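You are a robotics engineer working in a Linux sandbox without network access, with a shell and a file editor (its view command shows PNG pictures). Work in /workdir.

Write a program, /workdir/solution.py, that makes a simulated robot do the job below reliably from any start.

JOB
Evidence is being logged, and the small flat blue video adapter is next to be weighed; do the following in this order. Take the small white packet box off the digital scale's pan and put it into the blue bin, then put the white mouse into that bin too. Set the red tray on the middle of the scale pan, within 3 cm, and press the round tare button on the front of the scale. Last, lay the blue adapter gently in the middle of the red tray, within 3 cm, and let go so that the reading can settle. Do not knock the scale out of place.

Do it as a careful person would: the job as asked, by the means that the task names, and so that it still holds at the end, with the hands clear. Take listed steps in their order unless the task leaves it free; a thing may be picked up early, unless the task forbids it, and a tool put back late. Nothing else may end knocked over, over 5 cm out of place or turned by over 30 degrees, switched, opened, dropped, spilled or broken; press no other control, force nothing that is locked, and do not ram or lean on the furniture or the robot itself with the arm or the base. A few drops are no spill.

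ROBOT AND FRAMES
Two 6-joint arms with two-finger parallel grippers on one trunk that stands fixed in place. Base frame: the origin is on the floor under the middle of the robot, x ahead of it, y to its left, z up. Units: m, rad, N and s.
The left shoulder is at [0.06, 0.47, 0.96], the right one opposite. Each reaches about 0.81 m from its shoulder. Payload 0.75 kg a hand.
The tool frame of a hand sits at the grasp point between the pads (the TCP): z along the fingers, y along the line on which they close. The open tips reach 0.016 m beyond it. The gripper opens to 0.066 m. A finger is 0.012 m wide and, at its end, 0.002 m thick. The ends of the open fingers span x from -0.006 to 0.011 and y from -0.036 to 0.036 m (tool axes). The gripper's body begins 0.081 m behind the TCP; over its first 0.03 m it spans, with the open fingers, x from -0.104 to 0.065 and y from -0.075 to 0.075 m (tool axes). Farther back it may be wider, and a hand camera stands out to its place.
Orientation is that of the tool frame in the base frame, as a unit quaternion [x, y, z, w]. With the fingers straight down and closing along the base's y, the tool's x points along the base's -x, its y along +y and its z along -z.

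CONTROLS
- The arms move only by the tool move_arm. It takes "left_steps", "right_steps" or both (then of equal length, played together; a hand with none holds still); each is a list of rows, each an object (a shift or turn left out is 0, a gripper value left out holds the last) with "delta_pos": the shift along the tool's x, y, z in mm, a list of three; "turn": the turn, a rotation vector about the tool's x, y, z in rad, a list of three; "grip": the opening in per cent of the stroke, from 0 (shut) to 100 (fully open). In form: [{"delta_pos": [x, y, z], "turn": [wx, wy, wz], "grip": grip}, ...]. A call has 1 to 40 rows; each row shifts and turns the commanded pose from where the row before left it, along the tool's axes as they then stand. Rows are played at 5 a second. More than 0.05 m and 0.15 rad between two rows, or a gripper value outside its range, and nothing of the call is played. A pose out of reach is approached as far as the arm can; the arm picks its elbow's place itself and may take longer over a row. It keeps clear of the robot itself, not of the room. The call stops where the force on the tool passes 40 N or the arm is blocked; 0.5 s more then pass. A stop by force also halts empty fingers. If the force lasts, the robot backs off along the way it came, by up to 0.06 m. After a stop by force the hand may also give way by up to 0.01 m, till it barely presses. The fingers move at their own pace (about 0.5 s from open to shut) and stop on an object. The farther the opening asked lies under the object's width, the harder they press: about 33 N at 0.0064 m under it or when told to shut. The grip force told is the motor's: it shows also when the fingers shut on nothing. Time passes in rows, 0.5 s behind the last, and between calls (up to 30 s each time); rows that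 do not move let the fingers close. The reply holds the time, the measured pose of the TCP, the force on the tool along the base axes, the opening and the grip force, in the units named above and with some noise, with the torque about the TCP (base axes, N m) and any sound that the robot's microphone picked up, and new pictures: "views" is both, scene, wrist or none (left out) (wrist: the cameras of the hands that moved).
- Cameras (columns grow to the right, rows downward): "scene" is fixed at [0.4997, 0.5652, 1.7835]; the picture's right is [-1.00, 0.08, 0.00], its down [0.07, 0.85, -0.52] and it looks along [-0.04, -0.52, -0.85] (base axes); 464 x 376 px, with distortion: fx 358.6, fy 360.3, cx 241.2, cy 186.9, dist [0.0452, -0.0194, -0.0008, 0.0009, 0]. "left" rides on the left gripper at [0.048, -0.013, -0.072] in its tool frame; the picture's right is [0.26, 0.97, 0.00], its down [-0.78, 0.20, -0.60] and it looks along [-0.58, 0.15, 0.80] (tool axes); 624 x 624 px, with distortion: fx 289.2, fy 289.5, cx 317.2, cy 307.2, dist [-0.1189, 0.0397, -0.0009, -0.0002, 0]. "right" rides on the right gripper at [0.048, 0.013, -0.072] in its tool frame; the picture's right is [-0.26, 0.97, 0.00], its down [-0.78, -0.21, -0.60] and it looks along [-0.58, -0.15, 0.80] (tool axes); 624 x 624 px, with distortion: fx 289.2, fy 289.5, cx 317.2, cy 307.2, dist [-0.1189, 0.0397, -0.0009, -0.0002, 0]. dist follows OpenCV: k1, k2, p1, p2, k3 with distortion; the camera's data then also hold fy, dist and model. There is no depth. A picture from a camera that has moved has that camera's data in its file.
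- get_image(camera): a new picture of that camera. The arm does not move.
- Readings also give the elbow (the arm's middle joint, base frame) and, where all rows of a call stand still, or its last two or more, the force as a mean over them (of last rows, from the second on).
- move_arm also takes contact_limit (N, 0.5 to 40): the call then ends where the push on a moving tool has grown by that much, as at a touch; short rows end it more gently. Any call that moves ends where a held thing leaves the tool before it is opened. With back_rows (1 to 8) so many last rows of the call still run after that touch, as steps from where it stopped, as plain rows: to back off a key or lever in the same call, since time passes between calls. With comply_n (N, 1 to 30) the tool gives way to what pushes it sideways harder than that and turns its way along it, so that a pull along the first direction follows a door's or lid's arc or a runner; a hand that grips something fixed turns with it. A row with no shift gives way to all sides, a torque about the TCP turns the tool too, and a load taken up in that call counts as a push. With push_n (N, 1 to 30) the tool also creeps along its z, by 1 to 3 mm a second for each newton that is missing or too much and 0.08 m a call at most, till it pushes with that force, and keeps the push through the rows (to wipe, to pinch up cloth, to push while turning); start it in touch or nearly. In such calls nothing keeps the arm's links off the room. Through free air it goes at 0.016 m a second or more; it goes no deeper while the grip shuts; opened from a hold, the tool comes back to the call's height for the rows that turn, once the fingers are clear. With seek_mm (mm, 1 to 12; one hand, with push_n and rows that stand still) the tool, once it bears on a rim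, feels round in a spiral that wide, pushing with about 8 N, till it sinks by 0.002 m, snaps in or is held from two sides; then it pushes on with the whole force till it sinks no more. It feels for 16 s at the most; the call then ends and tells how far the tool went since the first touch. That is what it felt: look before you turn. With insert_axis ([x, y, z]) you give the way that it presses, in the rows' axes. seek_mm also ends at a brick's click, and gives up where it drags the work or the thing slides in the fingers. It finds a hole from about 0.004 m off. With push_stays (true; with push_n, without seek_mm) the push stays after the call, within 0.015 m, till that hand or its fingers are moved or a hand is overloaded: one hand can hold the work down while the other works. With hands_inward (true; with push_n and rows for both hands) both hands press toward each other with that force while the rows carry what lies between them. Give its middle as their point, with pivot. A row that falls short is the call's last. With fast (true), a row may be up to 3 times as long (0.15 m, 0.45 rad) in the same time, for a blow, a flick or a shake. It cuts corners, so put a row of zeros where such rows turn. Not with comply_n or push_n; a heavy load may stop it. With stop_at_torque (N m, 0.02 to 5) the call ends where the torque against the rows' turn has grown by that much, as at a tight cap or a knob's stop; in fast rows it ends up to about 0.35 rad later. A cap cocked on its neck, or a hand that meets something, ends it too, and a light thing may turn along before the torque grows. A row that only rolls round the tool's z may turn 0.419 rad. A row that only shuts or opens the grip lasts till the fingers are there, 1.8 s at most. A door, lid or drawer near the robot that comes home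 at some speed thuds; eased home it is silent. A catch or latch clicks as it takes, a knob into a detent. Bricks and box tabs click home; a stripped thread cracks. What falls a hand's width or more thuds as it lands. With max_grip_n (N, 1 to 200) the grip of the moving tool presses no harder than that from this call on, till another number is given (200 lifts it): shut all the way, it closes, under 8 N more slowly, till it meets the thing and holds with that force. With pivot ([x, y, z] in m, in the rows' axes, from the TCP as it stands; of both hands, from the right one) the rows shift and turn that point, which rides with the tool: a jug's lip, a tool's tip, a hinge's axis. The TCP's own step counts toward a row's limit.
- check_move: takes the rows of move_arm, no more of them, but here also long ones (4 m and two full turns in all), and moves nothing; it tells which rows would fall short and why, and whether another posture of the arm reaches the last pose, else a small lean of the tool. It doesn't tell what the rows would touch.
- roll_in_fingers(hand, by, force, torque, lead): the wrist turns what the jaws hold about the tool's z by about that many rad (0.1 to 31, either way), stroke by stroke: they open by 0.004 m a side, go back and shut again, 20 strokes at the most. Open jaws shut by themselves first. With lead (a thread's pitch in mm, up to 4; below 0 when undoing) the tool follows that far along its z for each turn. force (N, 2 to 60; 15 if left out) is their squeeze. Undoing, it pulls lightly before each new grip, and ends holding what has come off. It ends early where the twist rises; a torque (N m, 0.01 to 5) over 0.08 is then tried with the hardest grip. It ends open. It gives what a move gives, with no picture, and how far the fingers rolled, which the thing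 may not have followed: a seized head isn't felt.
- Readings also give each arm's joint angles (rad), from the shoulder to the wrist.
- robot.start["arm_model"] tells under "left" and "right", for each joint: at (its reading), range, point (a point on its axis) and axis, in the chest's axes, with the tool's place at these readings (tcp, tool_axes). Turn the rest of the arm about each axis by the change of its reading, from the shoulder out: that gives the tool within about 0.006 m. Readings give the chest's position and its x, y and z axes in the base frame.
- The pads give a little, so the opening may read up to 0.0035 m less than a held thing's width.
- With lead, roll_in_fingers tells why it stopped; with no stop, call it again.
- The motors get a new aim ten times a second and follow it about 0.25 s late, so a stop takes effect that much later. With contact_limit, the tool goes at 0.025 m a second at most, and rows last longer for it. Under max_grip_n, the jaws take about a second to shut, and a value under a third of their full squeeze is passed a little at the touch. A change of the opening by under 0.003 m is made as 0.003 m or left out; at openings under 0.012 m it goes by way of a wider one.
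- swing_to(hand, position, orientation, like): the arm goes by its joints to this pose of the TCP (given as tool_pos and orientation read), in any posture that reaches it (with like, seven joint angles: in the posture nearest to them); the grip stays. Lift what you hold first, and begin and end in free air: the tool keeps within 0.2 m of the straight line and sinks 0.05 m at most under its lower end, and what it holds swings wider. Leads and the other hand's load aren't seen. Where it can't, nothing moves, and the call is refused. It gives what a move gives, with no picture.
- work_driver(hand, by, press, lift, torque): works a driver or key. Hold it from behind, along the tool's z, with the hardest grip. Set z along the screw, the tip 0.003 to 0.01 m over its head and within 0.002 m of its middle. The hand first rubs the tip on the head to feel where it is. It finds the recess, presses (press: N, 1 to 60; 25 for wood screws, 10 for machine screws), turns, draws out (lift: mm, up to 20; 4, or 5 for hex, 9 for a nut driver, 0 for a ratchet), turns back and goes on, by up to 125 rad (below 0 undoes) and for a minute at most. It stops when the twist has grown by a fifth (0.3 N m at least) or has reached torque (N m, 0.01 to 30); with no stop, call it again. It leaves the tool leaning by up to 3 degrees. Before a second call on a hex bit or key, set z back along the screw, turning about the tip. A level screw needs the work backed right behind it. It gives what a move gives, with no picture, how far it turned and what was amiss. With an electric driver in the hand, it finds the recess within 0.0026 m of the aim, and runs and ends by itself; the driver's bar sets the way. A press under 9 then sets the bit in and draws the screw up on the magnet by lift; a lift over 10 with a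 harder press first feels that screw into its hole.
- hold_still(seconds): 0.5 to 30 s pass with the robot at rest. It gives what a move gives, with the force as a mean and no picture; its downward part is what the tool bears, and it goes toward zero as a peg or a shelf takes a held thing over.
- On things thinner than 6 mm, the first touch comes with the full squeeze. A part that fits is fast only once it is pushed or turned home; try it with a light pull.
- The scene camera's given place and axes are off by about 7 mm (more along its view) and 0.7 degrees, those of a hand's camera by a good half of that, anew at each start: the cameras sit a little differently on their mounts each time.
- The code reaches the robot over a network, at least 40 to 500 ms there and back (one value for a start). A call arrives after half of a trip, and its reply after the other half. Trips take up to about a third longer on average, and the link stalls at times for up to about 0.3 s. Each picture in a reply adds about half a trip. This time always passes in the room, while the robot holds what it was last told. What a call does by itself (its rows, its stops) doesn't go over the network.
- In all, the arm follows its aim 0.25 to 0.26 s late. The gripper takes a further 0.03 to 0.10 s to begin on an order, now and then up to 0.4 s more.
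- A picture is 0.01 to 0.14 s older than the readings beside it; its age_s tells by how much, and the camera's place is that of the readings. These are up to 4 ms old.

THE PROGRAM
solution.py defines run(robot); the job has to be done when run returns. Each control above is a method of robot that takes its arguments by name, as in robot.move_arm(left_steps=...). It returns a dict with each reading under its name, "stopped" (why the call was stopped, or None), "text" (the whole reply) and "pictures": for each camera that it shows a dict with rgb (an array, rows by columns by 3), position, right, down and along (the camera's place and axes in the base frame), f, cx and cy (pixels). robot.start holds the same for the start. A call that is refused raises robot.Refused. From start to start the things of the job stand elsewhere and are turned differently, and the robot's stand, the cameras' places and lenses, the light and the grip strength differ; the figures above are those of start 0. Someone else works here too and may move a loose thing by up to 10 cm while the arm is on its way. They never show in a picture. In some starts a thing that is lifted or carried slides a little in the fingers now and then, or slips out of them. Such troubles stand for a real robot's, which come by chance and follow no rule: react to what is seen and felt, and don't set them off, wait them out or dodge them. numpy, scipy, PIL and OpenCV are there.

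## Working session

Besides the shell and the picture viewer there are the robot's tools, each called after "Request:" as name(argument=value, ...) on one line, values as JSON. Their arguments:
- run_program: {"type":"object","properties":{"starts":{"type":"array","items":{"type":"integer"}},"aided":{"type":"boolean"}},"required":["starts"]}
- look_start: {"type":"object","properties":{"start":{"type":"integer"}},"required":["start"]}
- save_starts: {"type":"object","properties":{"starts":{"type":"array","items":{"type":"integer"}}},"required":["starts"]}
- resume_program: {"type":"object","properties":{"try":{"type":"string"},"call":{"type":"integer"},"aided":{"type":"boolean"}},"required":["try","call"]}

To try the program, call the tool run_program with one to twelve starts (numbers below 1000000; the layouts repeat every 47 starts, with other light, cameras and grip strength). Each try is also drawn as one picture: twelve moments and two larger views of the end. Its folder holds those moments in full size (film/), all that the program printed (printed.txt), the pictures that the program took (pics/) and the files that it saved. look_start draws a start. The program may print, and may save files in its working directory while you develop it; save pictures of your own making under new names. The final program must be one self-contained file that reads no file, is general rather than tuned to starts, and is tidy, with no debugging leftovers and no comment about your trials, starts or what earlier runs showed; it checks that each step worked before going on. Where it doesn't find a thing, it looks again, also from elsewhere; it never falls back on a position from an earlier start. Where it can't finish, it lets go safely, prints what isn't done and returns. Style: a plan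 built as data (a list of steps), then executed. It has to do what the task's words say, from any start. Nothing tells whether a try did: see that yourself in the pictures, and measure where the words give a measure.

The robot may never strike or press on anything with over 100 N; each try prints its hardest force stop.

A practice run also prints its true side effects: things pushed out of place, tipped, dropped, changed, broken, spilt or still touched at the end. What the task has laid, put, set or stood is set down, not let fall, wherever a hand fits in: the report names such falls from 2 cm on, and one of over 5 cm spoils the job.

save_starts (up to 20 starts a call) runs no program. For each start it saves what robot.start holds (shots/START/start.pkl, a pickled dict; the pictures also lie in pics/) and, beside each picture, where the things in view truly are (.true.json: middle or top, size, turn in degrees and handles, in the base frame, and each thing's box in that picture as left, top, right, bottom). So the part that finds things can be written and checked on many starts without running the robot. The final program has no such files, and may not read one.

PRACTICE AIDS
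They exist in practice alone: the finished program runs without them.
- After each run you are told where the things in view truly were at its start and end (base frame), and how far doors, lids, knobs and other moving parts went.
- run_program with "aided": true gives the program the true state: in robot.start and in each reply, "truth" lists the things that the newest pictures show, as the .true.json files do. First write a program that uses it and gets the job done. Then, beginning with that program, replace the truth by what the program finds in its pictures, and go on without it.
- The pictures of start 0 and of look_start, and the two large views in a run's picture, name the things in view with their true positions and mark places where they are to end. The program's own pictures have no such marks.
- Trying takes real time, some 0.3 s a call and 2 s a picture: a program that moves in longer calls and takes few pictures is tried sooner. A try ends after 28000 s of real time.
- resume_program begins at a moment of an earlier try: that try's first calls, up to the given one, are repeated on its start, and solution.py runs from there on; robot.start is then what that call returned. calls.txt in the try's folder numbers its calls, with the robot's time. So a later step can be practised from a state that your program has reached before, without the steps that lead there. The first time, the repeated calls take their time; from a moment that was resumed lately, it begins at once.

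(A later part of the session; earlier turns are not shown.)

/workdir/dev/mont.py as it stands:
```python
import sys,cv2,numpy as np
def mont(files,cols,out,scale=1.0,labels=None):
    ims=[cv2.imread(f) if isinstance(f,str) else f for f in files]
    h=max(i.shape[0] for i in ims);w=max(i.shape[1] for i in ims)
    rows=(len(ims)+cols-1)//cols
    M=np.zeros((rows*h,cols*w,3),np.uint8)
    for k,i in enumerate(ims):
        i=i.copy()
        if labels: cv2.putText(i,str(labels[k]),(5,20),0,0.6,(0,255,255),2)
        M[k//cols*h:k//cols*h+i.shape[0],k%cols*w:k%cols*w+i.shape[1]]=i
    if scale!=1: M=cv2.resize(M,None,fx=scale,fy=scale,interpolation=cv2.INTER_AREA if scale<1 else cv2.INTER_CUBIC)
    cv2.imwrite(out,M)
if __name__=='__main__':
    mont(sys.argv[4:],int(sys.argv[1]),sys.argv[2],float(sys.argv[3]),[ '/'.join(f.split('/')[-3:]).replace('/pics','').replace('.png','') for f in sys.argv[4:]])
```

View /workdir/dev/m1.png

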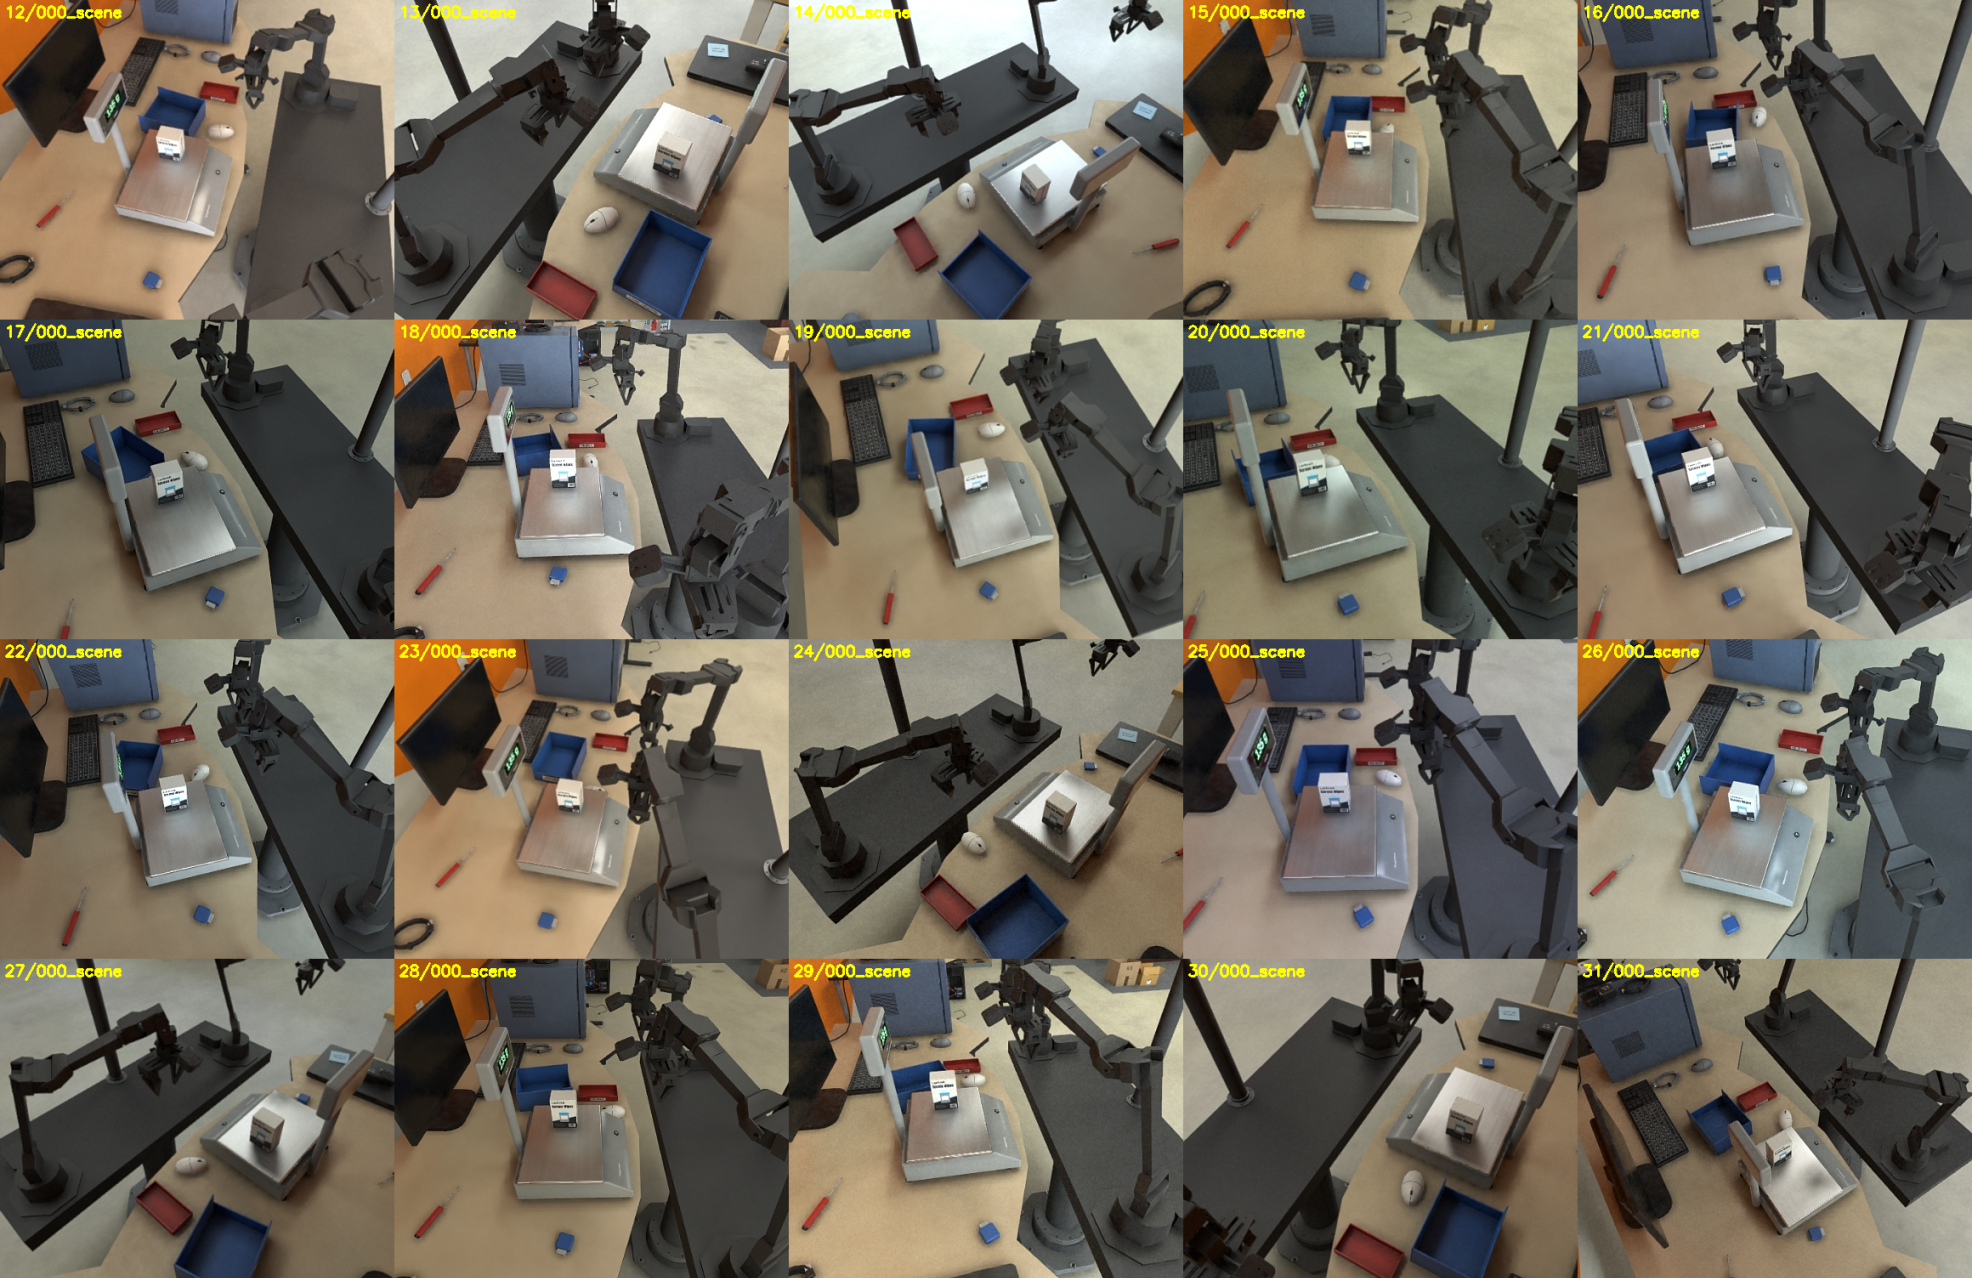

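View /workdir/dev/m2.png

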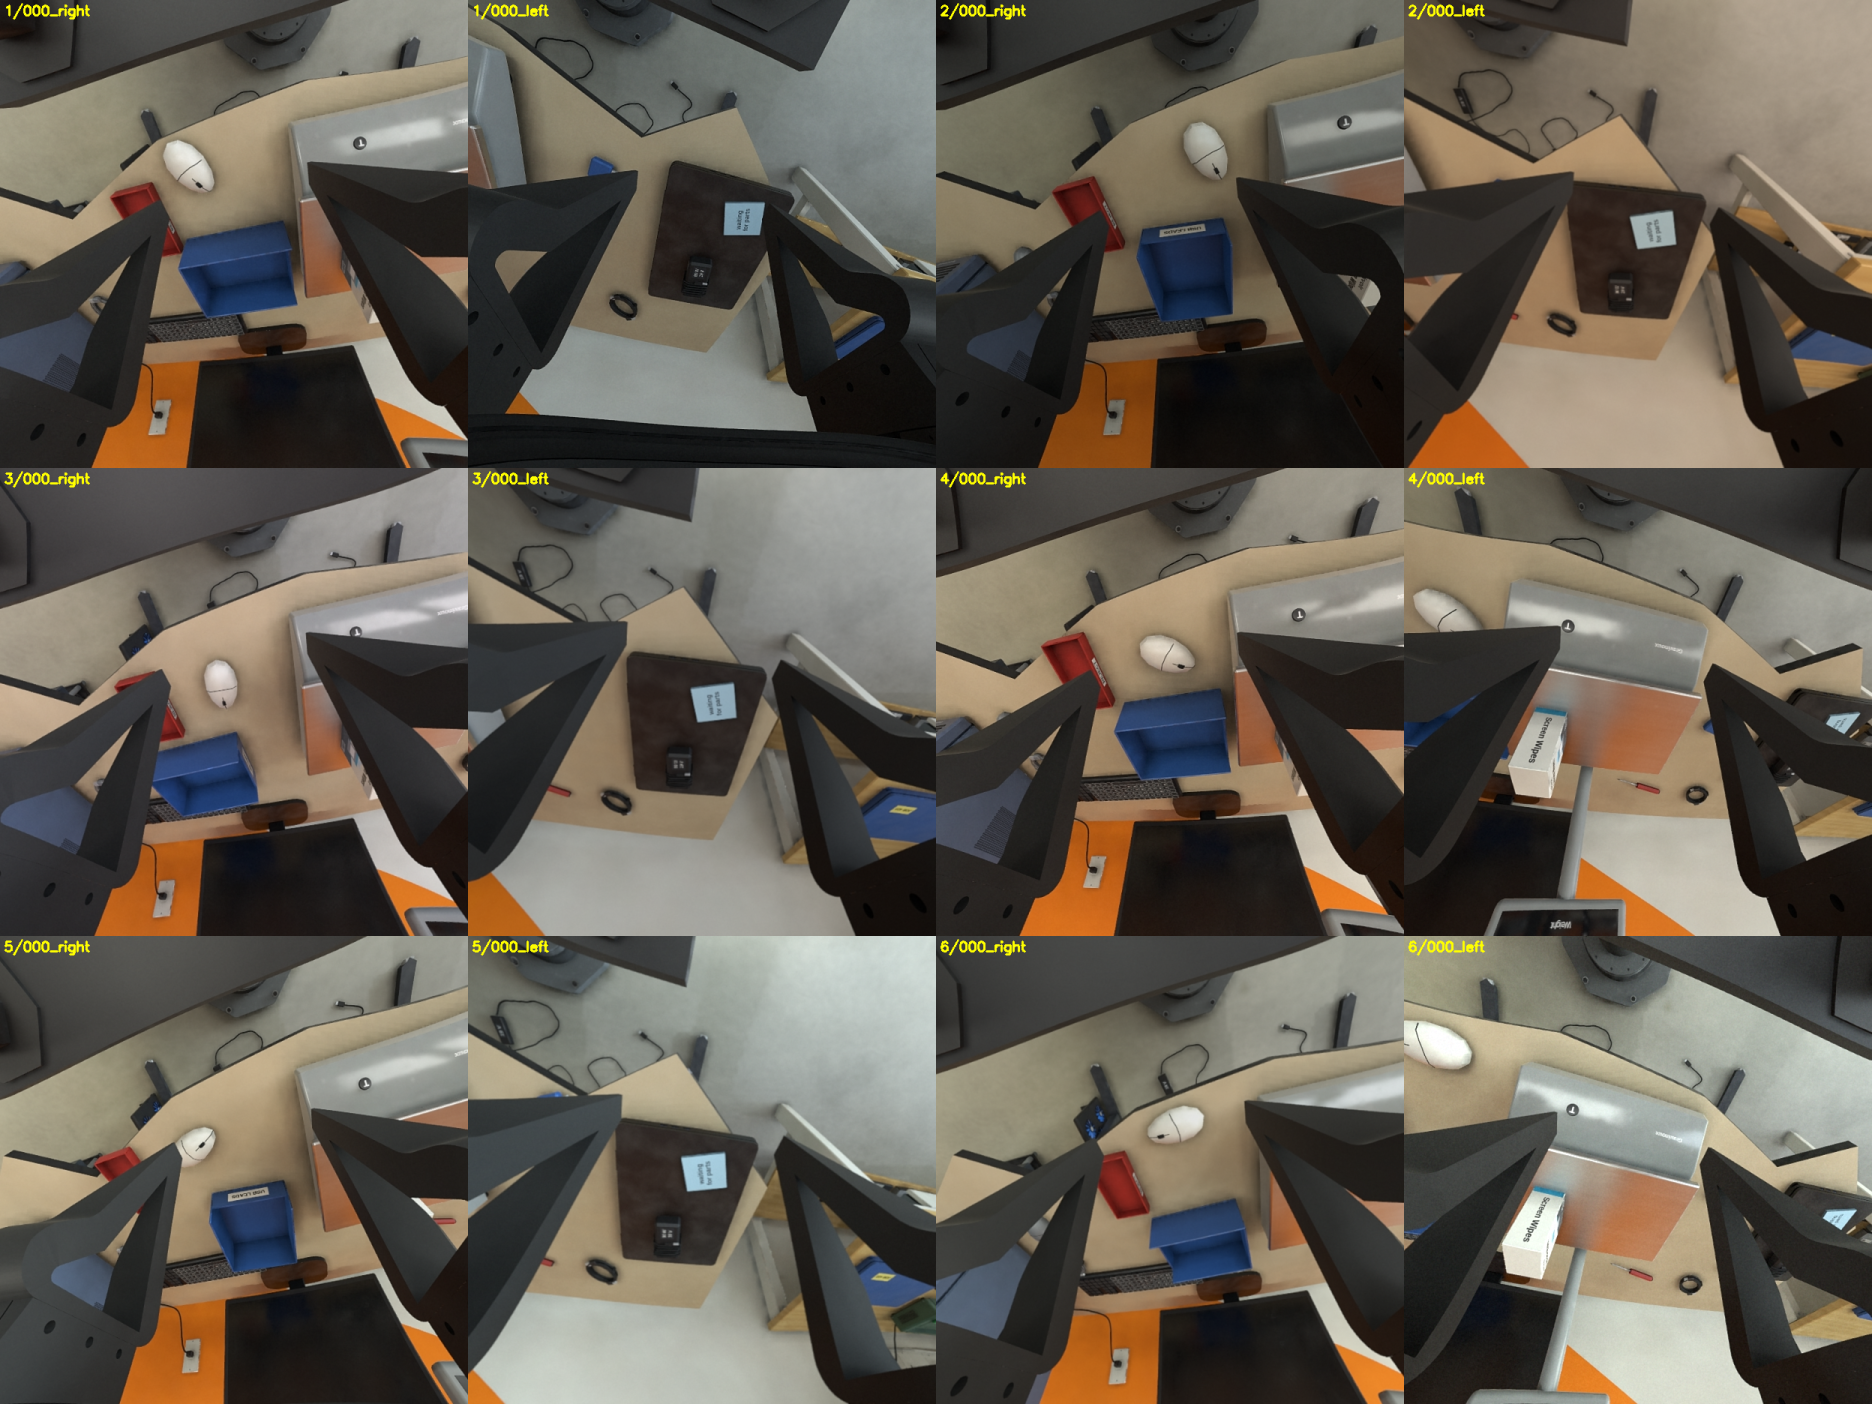

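```bash
cd /workdir; cat > dev/cams.py <<'E'
import json,pickle,sys,glob
import numpy as np,cv2
from scipy.spatial.transform import Rotation as Rot
from scipy.optimize import least_squares
np.set_printoptions(precision=3,suppress=True,linewidth=200)
for s in range(0,24):
    st=pickle.load(open(f'shots/{s}/start.pkl','rb'))
    out=[]
    for h in ['left','right']:
        R=Rot.from_quat(st[h+'_orientation']).as_matrix();p=np.array(st[h+'_tool_pos'])
        c=st['pictures'][h]
        out+= [R.T@(c['position']-p),R.T@c['along'],c['f'],c['rgb'].shape[:2],c['dist'][:2]]
    print(s,*out, st['left_gripper_width'])
E
python3 dev/cams.py; python3 - <<'E'
import cv2
a=cv2.imread('/workdir/shots/9/pics/000_scene.png');b=cv2.imread('/workdir/shots/18/pics/000_scene.png');c=cv2.imread('/workdir/shots/2/pics/000_scene.png');d=cv2.imread('/workdir/shots/7/pics/000_scene.png')
import numpy as np
g=lambda i:(255*(i/255.)**0.55).astype(np.uint8)
r=lambda i:cv2.resize(g(i),(600,600),interpolation=cv2.INTER_CUBIC)
cv2.imwrite('/workdir/dev/m1.png',np.hstack([r(a[176:376,195:395]),r(b[0:120,210:330]),r(c[10:130,250:370])]))
E
```

```text
0 [ 0.049 -0.013 -0.073] [-0.578  0.152  0.802] 289.2 (624, 624) [-0.119  0.04 ] [ 0.048  0.012 -0.073] [-0.577 -0.153  0.802] 289.2 (624, 624) [-0.119  0.04 ] 0.066
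1 [ 0.048 -0.013 -0.073] [-0.577  0.15   0.803] 289.2 (624, 624) [-0.119  0.04 ] [ 0.049  0.014 -0.073] [-0.577 -0.155  0.802] 289.2 (624, 624) [-0.119  0.04 ] 0.066
2 [ 0.048 -0.014 -0.073] [-0.575  0.155  0.804] 289.2 (624, 624) [-0.119  0.04 ] [ 0.047  0.013 -0.074] [-0.576 -0.15   0.804] 289.2 (624, 624) [-0.119  0.04 ] 0.066
3 [ 0.048 -0.014 -0.073] [-0.576  0.154  0.803] 289.2 (624, 624) [-0.119  0.04 ] [ 0.048  0.013 -0.074] [-0.577 -0.153  0.802] 289.2 (624, 624) [-0.119  0.04 ] 0.066
4 [ 0.048 -0.014 -0.073] [-0.578  0.154  0.801] 289.2 (624, 624) [-0.119  0.04 ] [ 0.048  0.013 -0.073] [-0.577 -0.154  0.802] 289.2 (624, 624) [-0.119  0.04 ] 0.066
5 [ 0.048 -0.012 -0.073] [-0.575  0.152  0.804] 289.2 (624, 624) [-0.119  0.04 ] [ 0.049  0.013 -0.073] [-0.576 -0.153  0.803] 289.2 (624, 624) [-0.119  0.04 ] 0.066
6 [ 0.048 -0.013 -0.073] [-0.577  0.153  0.802] 289.2 (624, 624) [-0.119  0.04 ] [ 0.049  0.013 -0.073] [-0.579 -0.153  0.801] 289.2 (624, 624) [-0.119  0.04 ] 0.066
7 [ 0.048 -0.013 -0.073] [-0.576  0.153  0.803] 289.2 (624, 624) [-0.119  0.04 ] [ 0.048  0.013 -0.073] [-0.577 -0.153  0.803] 289.2 (624, 624) [-0.119  0.04 ] 0.0661
8 [ 0.048 -0.013 -0.073] [-0.577  0.153  0.802] 289.2 (624, 624) [-0.119  0.04 ] [ 0.048  0.013 -0.073] [-0.578 -0.152  0.802] 289.2 (624, 624) [-0.119  0.04 ] 0.0659
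9 [ 0.048 -0.013 -0.073] [-0.576  0.154  0.803] 289.2 (624, 624) [-0.119  0.04 ] [ 0.049  0.014 -0.073] [-0.578 -0.153  0.802] 289.2 (624, 624) [-0.119  0.04 ] 0.066
10 [ 0.049 -0.014 -0.072] [-0.577  0.151  0.802] 289.2 (624, 624) [-0.119  0.04 ] [ 0.048  0.013 -0.073] [-0.577 -0.155  0.802] 289.2 (624, 624) [-0.119  0.04 ] 0.066
11 [ 0.048 -0.013 -0.073] [-0.578  0.154  0.801] 289.2 (624, 624) [-0.119  0.04 ] [ 0.049  0.013 -0.073] [-0.576 -0.153  0.803] 289.2 (624, 624) [-0.119  0.04 ] 0.0659
12 [ 0.048 -0.013 -0.073] [-0.576  0.154  0.803] 289.2 (624, 624) [-0.119  0.04 ] [ 0.048  0.013 -0.073] [-0.577 -0.153  0.803] 289.2 (624, 624) [-0.119  0.04 ] 0.0661
13 [ 0.049 -0.012 -0.073] [-0.579  0.153  0.801] 289.2 (624, 624) [-0.119  0.04 ] [ 0.048  0.012 -0.073] [-0.578 -0.155  0.802] 289.2 (624, 624) [-0.119  0.04 ] 0.0659
14 [ 0.048 -0.012 -0.073] [-0.579  0.153  0.801] 289.2 (624, 624) [-0.119  0.04 ] [ 0.049  0.013 -0.073] [-0.579 -0.152  0.801] 289.2 (624, 624) [-0.119  0.04 ] 0.0661
15 [ 0.047 -0.013 -0.072] [-0.579  0.152  0.801] 289.2 (624, 624) [-0.119  0.04 ] [ 0.048  0.013 -0.073] [-0.578 -0.154  0.802] 289.2 (624, 624) [-0.119  0.04 ] 0.066
16 [ 0.049 -0.013 -0.073] [-0.577  0.154  0.802] 289.2 (624, 624) [-0.119  0.04 ] [ 0.048  0.012 -0.073] [-0.576 -0.153  0.803] 289.2 (624, 624) [-0.119  0.04 ] 0.0659
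17 [ 0.048 -0.012 -0.073] [-0.576  0.152  0.803] 289.2 (624, 624) [-0.119  0.04 ] [ 0.049  0.013 -0.073] [-0.577 -0.152  0.803] 289.2 (624, 624) [-0.119  0.04 ] 0.0659
18 [ 0.048 -0.012 -0.073] [-0.578  0.153  0.802] 289.2 (624, 624) [-0.119  0.04 ] [ 0.049  0.013 -0.073] [-0.577 -0.152  0.802] 289.2 (624, 624) [-0.119  0.04 ] 0.0659
19 [ 0.049 -0.012 -0.073] [-0.576  0.152  0.803] 289.2 (624, 624) [-0.119  0.04 ] [ 0.049  0.013 -0.073] [-0.577 -0.153  0.802] 289.2 (624, 624) [-0.119  0.04 ] 0.066
20 [ 0.049 -0.013 -0.072] [-0.576  0.154  0.803] 289.2 (624, 624) [-0.119  0.04 ] [ 0.049  0.013 -0.073] [-0.576 -0.153  0.803] 289.2 (624, 624) [-0.119  0.04 ] 0.0659
21 [ 0.047 -0.013 -0.073] [-0.576  0.153  0.803] 289.2 (624, 624) [-0.119  0.04 ] [ 0.048  0.014 -0.073] [-0.577 -0.153  0.802] 289.2 (624, 624) [-0.119  0.04 ] 0.0661
22 [ 0.048 -0.012 -0.073] [-0.578  0.153  0.802] 289.2 (624, 624) [-0.119  0.04 ] [ 0.049  0.013 -0.073] [-0.577 -0.154  0.802] 289.2 (624, 624) [-0.119  0.04 ] 0.066
23 [ 0.049 -0.013 -0.073] [-0.575  0.152  0.804] 289.2 (624, 624) [-0.119  0.04 ] [ 0.048  0.013 -0.073] [-0.577 -0.154  0.802] 289.2 (624, 624) [-0.119  0.04 ] 0.0659
```

View /workdir/dev/m1.png

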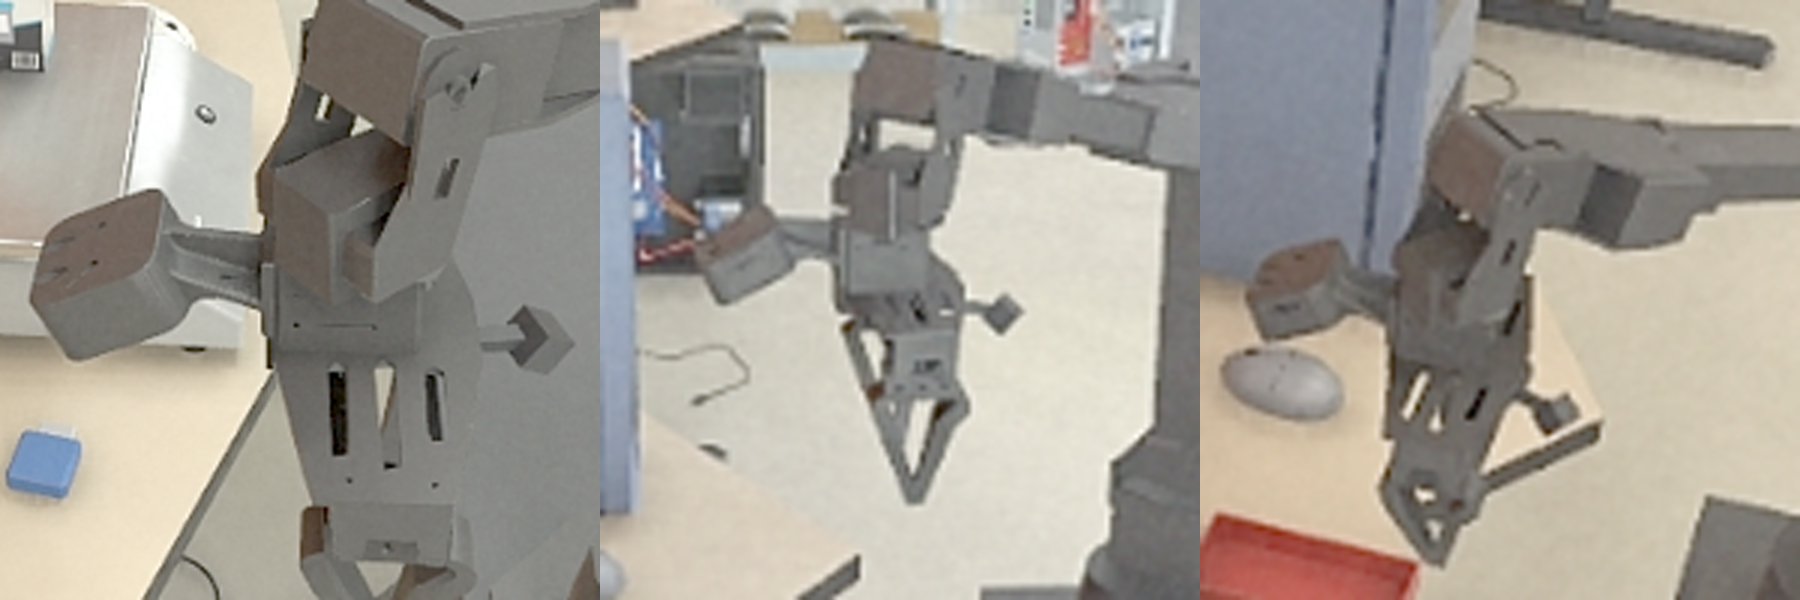

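```bash
cd /workdir; cat > dev/xlib.py <<'E'
import pickle, time
import numpy as np, cv2
from scipy.spatial.transform import Rotation as Rot, Slerp
np.set_printoptions(precision=4,suppress=True,linewidth=200)
DOWN=np.diag([-1.,1,-1])
def rz(a): return Rot.from_euler('z',a).as_matrix()
def ry(a): return Rot.from_euler('y',a).as_matrix()
def rx(a): return Rot.from_euler('x',a).as_matrix()
def tool(az,tilt,roll=0): return rz(np.radians(az))@ry(-np.radians(tilt))@DOWN@rz(np.radians(roll))
class X:
    def __init__(s,robot):
        s.r=robot; s.last=robot.start; s.log=[('start',robot.start,None)]
        s.cmd={h:s.pose(h) for h in('left','right')}
        s.truth={}
        s.note(robot.start)
    def note(s,rep):
        t=rep.get('truth')
        if t:
            things=t if isinstance(t,list) else t.get('things',[])
            for k in things: s.truth[k['name']]=k
    def pose(s,h): return np.array(s.last[h+'_tool_pos']),Rot.from_quat(s.last[h+'_orientation']).as_matrix()
    def rows(s,h,p,R,step=0.03,turn=0.12,grip=None):
        p0,R0=s.cmd[h]
        w=Rot.from_matrix(R0.T@R).as_rotvec()
        n=max(1,int(np.ceil(max(np.linalg.norm(p-p0)/step,np.linalg.norm(w)/turn))))
        rows=[]
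        for i in range(n):
            Ri=R0@Rot.from_rotvec(w*i/n).as_matrix()
            rows.append(dict(delta_pos=(Ri.T@(p-p0)/n*1000).tolist(),turn=(w/n).tolist()))
            if grip is not None: rows[-1]['grip']=grip
        return rows
    def go(s,h,p,R=None,tag='',views='none',step=0.03,grip=None,hold=0,**kw):
        p=np.array(p,float)
        if R is None: R=s.cmd[h][1]
        rows=s.rows(h,p,R,step,grip=grip)+[{}]*hold
        while rows:
            part,rows=rows[:40],rows[40:]
            rep=s.r.move_arm(**{h+'_steps':part},views=views if not rows else 'none',**kw)
        s.cmd[h]=(p,R); s.last=rep; s.note(rep); s.log.append((tag,rep,(h,p,R)))
        pm,Rm=s.pose(h)
        print('%-12s t=%.1f'%(tag,rep['t']),h[0],'cmd',p,'err mm',np.round((pm-p)*1000,1),'deg',np.round(np.degrees(Rot.from_matrix(Rm@R.T).as_rotvec()),1),'F',rep[h+'_ft_force'],'w',rep[h+'_gripper_width'],rep[h+'_grasp_force'],rep['stopped'])
        return rep
    def pic(s,cam,tag=''):
        rep=s.r.get_image(camera=cam); s.note(rep); s.log.append((tag,rep,None)); return rep
    def save(s): pickle.dump(s.log,open('log.pkl','wb'))
E
cat > dev/e1.py <<'E'
def run(robot):
    x=X(robot)
    print(type(robot.start.get('truth')), str(robot.start.get('truth'))[:300])
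    p,R=x.cmd['right']
    for i in range(3): x.go('right',p,R,'zero')
    print(x.last['text'])
    r=x.pic('right'); print(r.keys(), r['text'])
    for d in ([0.05,0,0],[0.05,-0.05,0],[0.05,-0.05,-0.05],[0.05,-0.05,0]):
        x.go('right',p+d,R,'step')
    x.go('right',p+d,R,'zero')
    for k in range(1,7): x.go('right',p+d+np.array([0.001*k,0,0]),R,'1mm x')
    for k in range(1,7): x.go('right',p+d+np.array([0.006,0.001*k,0]),R,'1mm y')
    for k in range(1,7): x.go('right',p+d+np.array([0.006,0.006,-0.002*k]),R,'2mm z')
    T=x.truth
    m=np.array(T['mouse']['centre']); a=T['mouse']['yaw']+90
    for z in (0.2,0.12,0.06): x.go('right',[m[0],m[1],m[2]+z],tool(a,0),'mouse',views='both')
    x.go('right',[m[0],m[1],m[2]+0.06],tool(a,0),'shut',views='wrist',grip=0,hold=3)
    x.go('right',[m[0],m[1],m[2]+0.06],tool(a,0),'half',views='wrist',grip=50,hold=3)
    x.go('right',[m[0],m[1],m[2]+0.15],tool(a,0),'open',views='wrist',grip=100,hold=3)
    t=np.array(T['reject tray']['centre'])
    x.go('right',t+[-0.02,0,0.15],tool(0,0),'tray',views='wrist')
    x.go('right',t+[-0.02,0,0.07],tool(0,0),'tray',views='wrist')
    x.go('right',t+[-0.02,0,0.2],tool(0,0),'tray')
    b=np.array(T['parts bin']['centre'])
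    x.go('right',b+[-0.1,-0.05,0.17],tool(30,15),'bin',views='wrist')
    x.go('right',b+[-0.05,-0.02,0.17],tool(30,35),'bin',views='wrist')
    x.go('right',[0.3,-0.2,1.13],tool(30,0),'back')
    k=np.array(T['parcel scale tare button']['centre'])
    x.go('left',k+[-0.03,0,0.15],tool(-30,0),'button',views='wrist')
    x.go('left',k+[-0.02,0,0.06],tool(0,10),'button',views='wrist')
    x.go('left',[0.42,0.1,1.12],tool(0,20),'box',views='wrist')
    x.go('left',[0.5,0.09,1.10],tool(0,45),'box',views='wrist')
    d=np.array(T['video adapter']['centre'])
    x.go('left',[0.4,0.35,1.12],tool(0,0),'up',views='wrist')
    x.go('left',d+[-0.02,0,0.14],tool(0,0),'adapter',views='wrist')
    x.go('left',d+[0,0,0.06],tool(-31,0),'adapter',views='wrist')
    x.go('left',[0.35,0.35,1.15],tool(-31,0),'up')
    # look at the left hand with the right
    x.go('left',[0.3,0.1,1.13],tool(0,0),'show')
    x.go('right',[0.3,-0.1,1.15],tool(90,45),'see',views='wrist')
    x.go('left',[0.3,0.1,1.13],tool(-90,0),'show'); x.pic('right','see')
    x.go('left',[0.3,0.1,1.13],tool(-170,0),'show'); x.pic('right','see')
    x.save()
E
cat dev/xlib.py dev/e1.py > solution.py
```

```text
(no output)
```

Request:
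run_program(starts=[0], aided=true)

```text
start 0: the program ran to its end; ended at 80 s after 53 calls; force stops 0; side effects: none; picture: runs/004_start0/film.png
truly, at the start (base frame, m): screen wipes box middle [0.56, 0.09, 1.0], turned 180.0 degrees; parts bin middle [0.63, -0.12, 0.885], turned -180.0 degrees; mouse middle [0.414, -0.161, 0.857], turned -63.0 degrees; reject tray middle [0.486, -0.307, 0.852], turned -180.0 degrees; parcel scale pan top [0.56, 0.16, 0.945], turned -90.0 degrees; parcel scale tare button middle [0.396, 0.1, 0.904], slid to -0.0 (shut 0.0, open 0.002); video adapter middle [0.557, 0.387, 0.848], turned 149.0 degrees; parcel scale middle [0.54, 0.16, 1.05], turned -90.0 degrees
truly, at the end (base frame, m): screen wipes box middle [0.56, 0.09, 1.0], turned 180.0 degrees; parts bin middle [0.63, -0.12, 0.885], turned -180.0 degrees; mouse middle [0.414, -0.161, 0.857], turned -63.0 degrees; reject tray middle [0.486, -0.307, 0.852], turned -180.0 degrees; parcel scale pan top [0.56, 0.16, 0.945], turned -90.0 degrees; parcel scale tare button middle [0.396, 0.1, 0.904], slid to -0.0 (shut 0.0, open 0.002); video adapter middle [0.557, 0.387, 0.848], turned 149.0 degrees; parcel scale middle [0.54, 0.16, 1.05], turned -90.0 degrees
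truly, parts that move: parcel scale tare button slides from 0 (shut) to 2 (open) mm: -0 at the start, -0 to -0 on the way, -0 at the end; second near repair desk laptop lid turns from 0 (shut) to 130 (open) degrees: -0 at the start, -0 to -0 on the way, -0 at the end
 deg [ 0.3 -0.2 -0.3] F [-0.8, -1.0, 3.5] w 0.033 0.1 None
open         t=37.0 r cmd [ 0.414 -0.161  1.007] err mm [  0.6  -0.5 -13.1] deg [-0.7  1.3 -0.3] F [-0.6, -0.5, -6.9] w 0.066 0.1 None
tray         t=39.1 r cmd [ 0.466 -0.307  1.002] err mm [  1.1   3.  -10.6] deg [0.1 1.5 0.2] F [17.3, 7.2, 2.8] w 0.066 0.0 None
tray         t=40.6 r cmd [ 0.466 -0.307  0.922] err mm [0.8 2.1 6.4] deg [ 0.8 -0.3  0. ] F [1.3, 1.5, 5.2] w 0.066 0.0 None
tray         t=42.5 r cmd [ 0.466 -0.307  1.052] err mm [  0.8   0.  -15. ] deg [0.  1.8 0. ] F [1.6, 0.9, -6.5] w 0.066 0.0 None
bin          t=44.5 r cmd [ 0.53  -0.17   1.055] err mm [-1.1 -3.   1.9] deg [ 0.4  0.6 -0.5] F [-20.2, -13.4, -10.0] w 0.066 0.1 None
bin          t=46.0 r cmd [ 0.58  -0.14   1.055] err mm [  2.4  -0.8 -18.5] deg [-0.9  2.2  0.2] F [23.1, 14.3, 6.0] w 0.066 0.1 None
back         t=48.9 r cmd [ 0.3  -0.2   1.13] err mm [ 5.7  1.4 -4.8] deg [-0.4  0.1  0.3] F [11.6, 11.1, 7.2] w 0.066 0.1 None
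button       t=50.9 l cmd [0.366 0.1   1.054] err mm [-1.6  2.5  3.2] deg [ 0.1 -0.1  0.2] F [-13.0, 16.7, -7.9] w 0.066 0.0 None
button       t=52.8 l cmd [0.376 0.1   0.964] err mm [  1.    0.  -12.1] deg [ 0.9  1.2 -0.3] F [14.6, -17.2, 2.3] w 0.066 0.1 None
box          t=54.9 l cmd [0.42 0.1  1.12] err mm [-3.8 -0.1  1.2] deg [-0.6 -0.   0. ] F [-14.9, 19.5, -14.2] w 0.066 0.0 None
box          t=56.6 l cmd [0.5  0.09 1.1 ] err mm [-2.  -2.  -0.9] deg [-0.   0.8  0.1] F [6.9, -9.8, 7.5] w 0.066 0.1 None
up           t=59.5 l cmd [0.4  0.35 1.12] err mm [ 5.9 -2.8 -7.2] deg [-0.2  0.5 -0.2] F [17.0, -7.2, 6.3] w 0.066 0.1 None
adapter      t=61.8 l cmd [0.537 0.387 0.988] err mm [-3.2 -0.5  1.5] deg [-0.5  0.3 -0.2] F [-19.1, 3.2, -4.3] w 0.066 0.1 None
adapter      t=63.7 l cmd [0.557 0.387 0.908] err mm [ 1.4 -3.4  5.2] deg [-0.8 -0.4  0.3] F [2.2, -1.3, 6.7] w 0.066 0.1 None
up           t=66.8 l cmd [0.35 0.35 1.15] err mm [ 3.4  0.5 -9.6] deg [-0.1  1.3  0.1] F [0.7, -0.1, -8.1] w 0.066 0.0 None
show         t=69.4 l cmd [0.3  0.1  1.13] err mm [-0.6  3.   2.1] deg [-0.5 -0.5 -0.1] F [-11.3, 18.4, -15.5] w 0.066 0.1 None
see          t=72.4 r cmd [ 0.3  -0.1   1.15] err mm [-0.7 -2.   0.8] deg [-0.   0.2 -0.2] F [4.9, 4.8, 6.6] w 0.066 0.0 None
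show         t=76.1 l cmd [0.3  0.1  1.13] err mm [-0.8  1.4  2.4] deg [-0.1 -0.2  0.3] F [-4.2, 7.6, -4.5] w 0.066 0.0 None
show         t=79.6 l cmd [0.3  0.1  1.13] err mm [-1.   0.7  2.5] deg [-0.1 -0.2  0.2] F [2.3, -3.5, 7.2] w 0.066 0.1 None
```

```bash
cd /workdir/runs/004_start0; ls . pics | head -120 | tr '\n' ' '; head -c 7000 printed.txt; head -20 calls.txt | cut -c1-200
```

```text
.: calls.txt film film.png log.pkl pics printed.txt solution.py  pics: 000_left.json 000_left.png 000_right.json 000_right.png 000_scene.json 000_scene.png 004_right.json 004_right.png 032_right.json 032_right.png 032_scene.json 032_scene.png 033_right.json 033_right.png 033_scene.json 033_scene.png 034_right.json 034_right.png 034_scene.json 034_scene.png 035_right.json 035_right.png 036_right.json 036_right.png 037_right.json 037_right.png 039_right.json 039_right.png 040_right.json 040_right.png 043_right.json 043_right.png 044_right.json 044_right.png 047_left.json 047_left.png 048_left.json 048_left.png 049_left.json 049_left.png 051_left.json 051_left.png 052_left.json 052_left.png 053_left.json 053_left.png 055_left.json 055_left.png 059_right.json 059_right.png 062_right.json 062_right.png 065_right.json 065_right.png <class 'list'> [{'name': 'screen wipes box', 'centre': [0.56, 0.09, 1.0], 'size': [0.075, 0.05, 0.11], 'yaw': 180.0, 'tilt': 0, 'foot_top_z': [0.945, 1.055]}, {'name': 'parts bin', 'centre': [0.63, -0.12, 0.885], 'size': [0.17, 0.21, 0.09], 'yaw': -180.0, 'tilt': 0, 'foot_top_z': [0.84, 0.93]}, {'name': 'mouse', '
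zero         t=0.9 r cmd [ 0.2758 -0.0894  1.137 ] err mm [-0.3 -0.4  0.1] deg [-0.1 -0.   0. ] F [-6.4, -13.0, -11.5] w 0.066 0.1 None
zero         t=1.9 r cmd [ 0.2758 -0.0894  1.137 ] err mm [-0.2 -0.4  0.3] deg [-0.1 -0.   0. ] F [-7.2, -12.2, -11.0] w 0.066 0.1 None
zero         t=2.8 r cmd [ 0.2758 -0.0894  1.137 ] err mm [-0.2 -0.4  0.4] deg [-0.1 -0.   0. ] F [-6.1, -10.7, -9.3] w 0.066 0.1 None
t: 2.8
left_tool_pos: [0.3059, 0.1791, 1.1376]
left_orientation: [0.0, 1.0, 0.004, -0.002]
left_ft_force: [3.6, -3.2, 4.8]
left_mean force: [3.31, -4.34, 4.93]
left_torque: [0.29, 0.2, 0.0]
left_gripper_width: 0.066
left_grasp_force: 0.1
left_joint angles: [0.869, 0.12, 0.0, 1.155, 0.0, 1.873, 0.867]
left_elbow: [0.1218, 0.397, 1.2511]
right_tool_pos: [0.2756, -0.0898, 1.1374]
right_orientation: [-0.001, 1.0, -0.006, -0.004]
right_ft_force: [-6.1, -10.7, -9.3]
right_mean force: [-6.16, -10.79, -10.05]
right_torque: [0.26, -0.12, -0.02]
right_gripper_width: 0.066
right_grasp_force: 0.1
right_joint angles: [1.054, 0.374, 0.0, 0.787, 0.002, 1.995, 1.052]
right_elbow: [0.141, -0.3269, 1.2179]
right joints allow a turn about the tool's z of: [1.92, -4.014]
chest position: [0.0001, 0.0001, 0.96]
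chest axes: [[1.0, 0.0, 0.0], [0.0, 1.0, 0.0], [0.0, 0.0, 1.0]]
dict_keys(['stopped', 'text', 'taken', 'truth', 'pictures']) taken
step         t=4.4 r cmd [ 0.3258 -0.0894  1.137 ] err mm [-2.3 -0.7  4.2] deg [ 0.2 -0.1 -0.1] F [-12.9, -17.5, -14.5] w 0.066 0.0 None
step         t=5.5 r cmd [ 0.3258 -0.1394  1.137 ] err mm [ 2.7  4.1 -7.5] deg [-0.8  0.8 -0.1] F [12.8, 17.0, 12.3] w 0.066 0.1 None
step         t=6.7 r cmd [ 0.3258 -0.1394  1.087 ] err mm [ 2.8  2.9 -8.4] deg [-1.   0.9 -0. ] F [12.7, 16.6, 7.3] w 0.066 0.0 None
step         t=7.9 r cmd [ 0.3258 -0.1394  1.137 ] err mm [-0.7 -2.   2.2] deg [ 0.3 -0.1 -0. ] F [-11.4, -13.9, -12.8] w 0.066 0.2 None
zero         t=8.8 r cmd [ 0.3258 -0.1394  1.137 ] err mm [-0.6 -2.   2.9] deg [ 0.3 -0.1 -0. ] F [-12.5, -14.5, -12.9] w 0.066 0.0 None
1mm x        t=9.8 r cmd [ 0.3268 -0.1394  1.137 ] err mm [-1.3 -1.6  2.9] deg [ 0.3 -0.1 -0. ] F [-12.4, -13.5, -12.5] w 0.066 0.1 None
1mm x        t=10.7 r cmd [ 0.3278 -0.1394  1.137 ] err mm [-2.2 -1.5  3. ] deg [ 0.3 -0.1 -0. ] F [-11.4, -13.7, -12.4] w 0.066 0.0 None
1mm x        t=11.7 r cmd [ 0.3288 -0.1394  1.137 ] err mm [-2.  -1.8  2.8] deg [ 0.3 -0.1 -0. ] F [-13.0, -13.4, -13.7] w 0.066 0.1 None
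1mm x        t=12.7 r cmd [ 0.3298 -0.1394  1.137 ] err mm [-2.3 -1.   4. ] deg [ 0.3 -0.1 -0. ] F [-13.0, -15.8, -14.1] w 0.066 0.1 None
1mm x        t=13.6 r cmd [ 0.3308 -0.1394  1.137 ] err mm [-2.  -1.7  4.2] deg [ 0.3 -0.1 -0. ] F [-13.3, -15.2, -13.8] w 0.066 0.0 None
1mm x        t=14.6 r cmd [ 0.3318 -0.1394  1.137 ] err mm [-1.8 -1.3  3.5] deg [ 0.3 -0.1 -0. ] F [-12.8, -14.1, -13.5] w 0.066 0.1 None
1mm y        t=15.5 r cmd [ 0.3318 -0.1384  1.137 ] err mm [-1.2 -1.8  3.6] deg [ 0.3 -0.1 -0. ] F [-12.4, -14.4, -13.7] w 0.066 0.1 None
1mm y        t=16.5 r cmd [ 0.3318 -0.1374  1.137 ] err mm [-1.1 -2.7  3.7] deg [ 0.3 -0.1 -0. ] F [-12.1, -15.6, -13.9] w 0.066 0.1 None
1mm y        t=17.5 r cmd [ 0.3318 -0.1364  1.137 ] err mm [-0.4 -2.4  3.5] deg [ 0.3 -0.1 -0. ] F [-11.9, -14.6, -13.8] w 0.066 0.0 None
1mm y        t=18.4 r cmd [ 0.3318 -0.1354  1.137 ] err mm [-0.1 -2.7  3.3] deg [ 0.3 -0.1 -0. ] F [-12.4, -16.1, -14.1] w 0.066 0.1 None
1mm y        t=19.4 r cmd [ 0.3318 -0.1344  1.137 ] err mm [-0.2 -2.9  3.3] deg [ 0.3 -0.1  0.1] F [-12.2, -16.0, -13.4] w 0.066 0.0 None
1mm y        t=20.3 r cmd [ 0.3318 -0.1334  1.137 ] err mm [ 0.1 -3.1  3.1] deg [ 0.3 -0.1  0.1] F [-11.9, -15.9, -12.6] w 0.066 0.0 None
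2mm z        t=21.3 r cmd [ 0.3318 -0.1334  1.135 ] err mm [ 0.  -2.5  5.2] deg [ 0.3 -0.2  0.1] F [-1.2, -3.7, 2.7] w 0.066 0.1 None
2mm z        t=22.3 r cmd [ 0.3318 -0.1334  1.133 ] err mm [ 0.3 -1.7  4.5] deg [ 0.3 -0.1  0.1] F [3.2, 4.1, 8.2] w 0.066 0.1 None
2mm z        t=23.2 r cmd [ 0.3318 -0.1334  1.131 ] err mm [ 0.6 -1.   2.6] deg [0.1 0.  0.1] F [6.0, 7.3, 8.7] w 0.066 0.0 None
2mm z        t=24.2 r cmd [ 0.3318 -0.1334  1.129 ] err mm [ 1.4 -0.5  2.3] deg [0.1 0.  0.1] F [5.8, 7.6, 9.1] w 0.066 0.1 None
2mm z        t=25.1 r cmd [ 0.3318 -0.1334  1.127 ] err mm [ 1.7  0.  -1.7] deg [-0.2  0.3  0.1] F [8.5, 10.7, 10.2] w 0.066 0.0 None
2mm z        t=26.1 r cmd [ 0.3318 -0.1334  1.125 ] err mm [ 1.8  0.5 -1.9] deg [-0.3  0.3  0.1] F [9.7, 11.2, 9.7] w 0.066 0.1 None
mouse        t=27.7 r cmd [ 0.414 -0.161  1.057] err mm [-1.8 -0.6  6.5] deg [ 0.7 -0.6 -0.4] F [0.2, 1.7, 4.9] w 0.066 0.0 None
mouse        t=29.3 r cmd [ 0.414 -0.161  0.977] err mm [0.5 0.4 5.6] deg [ 0.6 -0.4 -0.2] F [0.9, 2.8, 5.6] w 0.066 0.1 None
mouse        t=30.8 r cmd [ 0.414 -0.161  0.917] err mm [0.9 0.9 7.1] deg [ 0.7 -0.6 -0.2] F [-0.4, 0.5, 5.3] w 0.066 0.0 None
shut         t=33.0 r cmd [ 0.414 -0.161  0.917] err mm [ 0.1 -0.5  3.3] deg [ 0.3  0.2 -0.3] F [-11.9, -10.6, -2.1] w 0.0 26.5 None
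half         t=34.9 r cmd [ 0.414 -0.161  0.917] err mm [ 0.8 -0.5  3.2] deg [ 0.3 -0.2 -0.3] F [-0.8, -1.0, 3.5] w 0.033 0.1 None
open         t=37.0 r cmd [ 0.414 -0.161  1.007] err mm [  0.6  -0.5 -13.1] deg [-0.7  1.3 -0.3] F [-0.6, -0.5, -6.9] w 0.066 0.1 None
tray         t=39.1 r cmd [ 0.466 -0.307  1.002] err mm [  1.1   3.  -10.6] deg [0.1 1.5 0.2] F [17.3, 7.2, 2.8] w 0.066 0.0 None
tray         t=40.6 r cmd [ 0.466 -0.307  0.922] err mm [0.8 2.1 6.4] deg [ 0.8 -0.3  0. ] F [1.3, 1.5, 5.2] w 0.066 0.0 None
tray         t=42.5 r cmd [ 0.466 -0.307  1.052] err mm [  0.8   0.  -15. ] deg [0.  1.8 0. ] F [1.6, 0.9, -6.5] w 0.066 0.0 None
bin          t=44.5 r cmd [ 0.53  -0.17   1.055] err mm [-1.1 -3.   1.9] deg [ 0.4  0.6 -0.5] F [-20.2, -13.4, -10.0] w 0.066 0.1 None
bin          t=46.0 r cmd [ 0.58  -0.14   1.055] err mm [  2.4  -0.8 -18.5] deg [-0.9  2.2  0.2] F [23.1, 14.3, 6.0] w 0.066 0.1 None
back         t=48.9 r cmd [ 0.3  -0.2   1.13] err mm [ 5.7  1.4 -4.8] deg [-0.4  0.1  0.3] F [11.6, 11.1, 7.2] w 0.066 0.1 None
button       t=50.9 l cmd [0.366 0.1   1.054] err mm [-1.6  2.5  3.2] deg [ 0.1 -0.1  0.2] F [-13.0, 16.7, -7.9] w 0.066 0.0 None
button       t=52.8 l cmd [0.376 0.1   0.964] err mm [  1.    0.  -12.1] deg [ 0.9  1.2 -0.3] F [14.6, -17.2, 2.3] w 0.066 0.1 None
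box          t=54.9 l cmd [0.42 0.1  1.12] err mm [-3.8 -0.1  1.2] deg [-0.6 -0.   0. ] F [-14.9, 19.5, -14.2] w 0.066 0.0 None
box          t=56.6 l cmd [0.5  0.09 1.1 ] err mm [-2.  -2.  -0.9] deg [-0.   0.8  0.1] F [6.9, -9.8, 7.5] w 0.066 0.1 None
up           t=59.5 l cmd [0.4  0.35 1.12] err mm [ 5.9 -2.8 -7.2] deg [-0.2  0.5 -0.2] F [17.0, -7.2, 6.3] w 0.066 0.1 None
adapter      t=61.1 0.9 s move_arm
2 1.9 s move_arm
3 2.8 s move_arm
4 3.1 s get_image
5 4.4 s move_arm
6 5.5 s move_arm
7 6.7 s move_arm
8 7.9 s move_arm
9 8.8 s move_arm
10 9.8 s move_arm
11 10.7 s move_arm
12 11.7 s move_arm
13 12.7 s move_arm
14 13.6 s move_arm
15 14.6 s move_arm
16 15.5 s move_arm
17 16.5 s move_arm
18 17.5 s move_arm
19 18.4 s move_arm
20 19.4 s move_arm
```

```bash
cd /workdir; R=runs/004_start0/pics; python3 dev/mont.py 3 dev/m1.png 1 $R/032_right.png $R/033_right.png $R/034_right.png $R/035_right.png $R/040_right.png $R/043_right.png;  python3 dev/mont.py 3 dev/m2.png 1 $R/047_left.png $R/048_left.png $R/049_left.png $R/051_left.png $R/053_left.png $R/055_left.png
```

```text
(no output)
```

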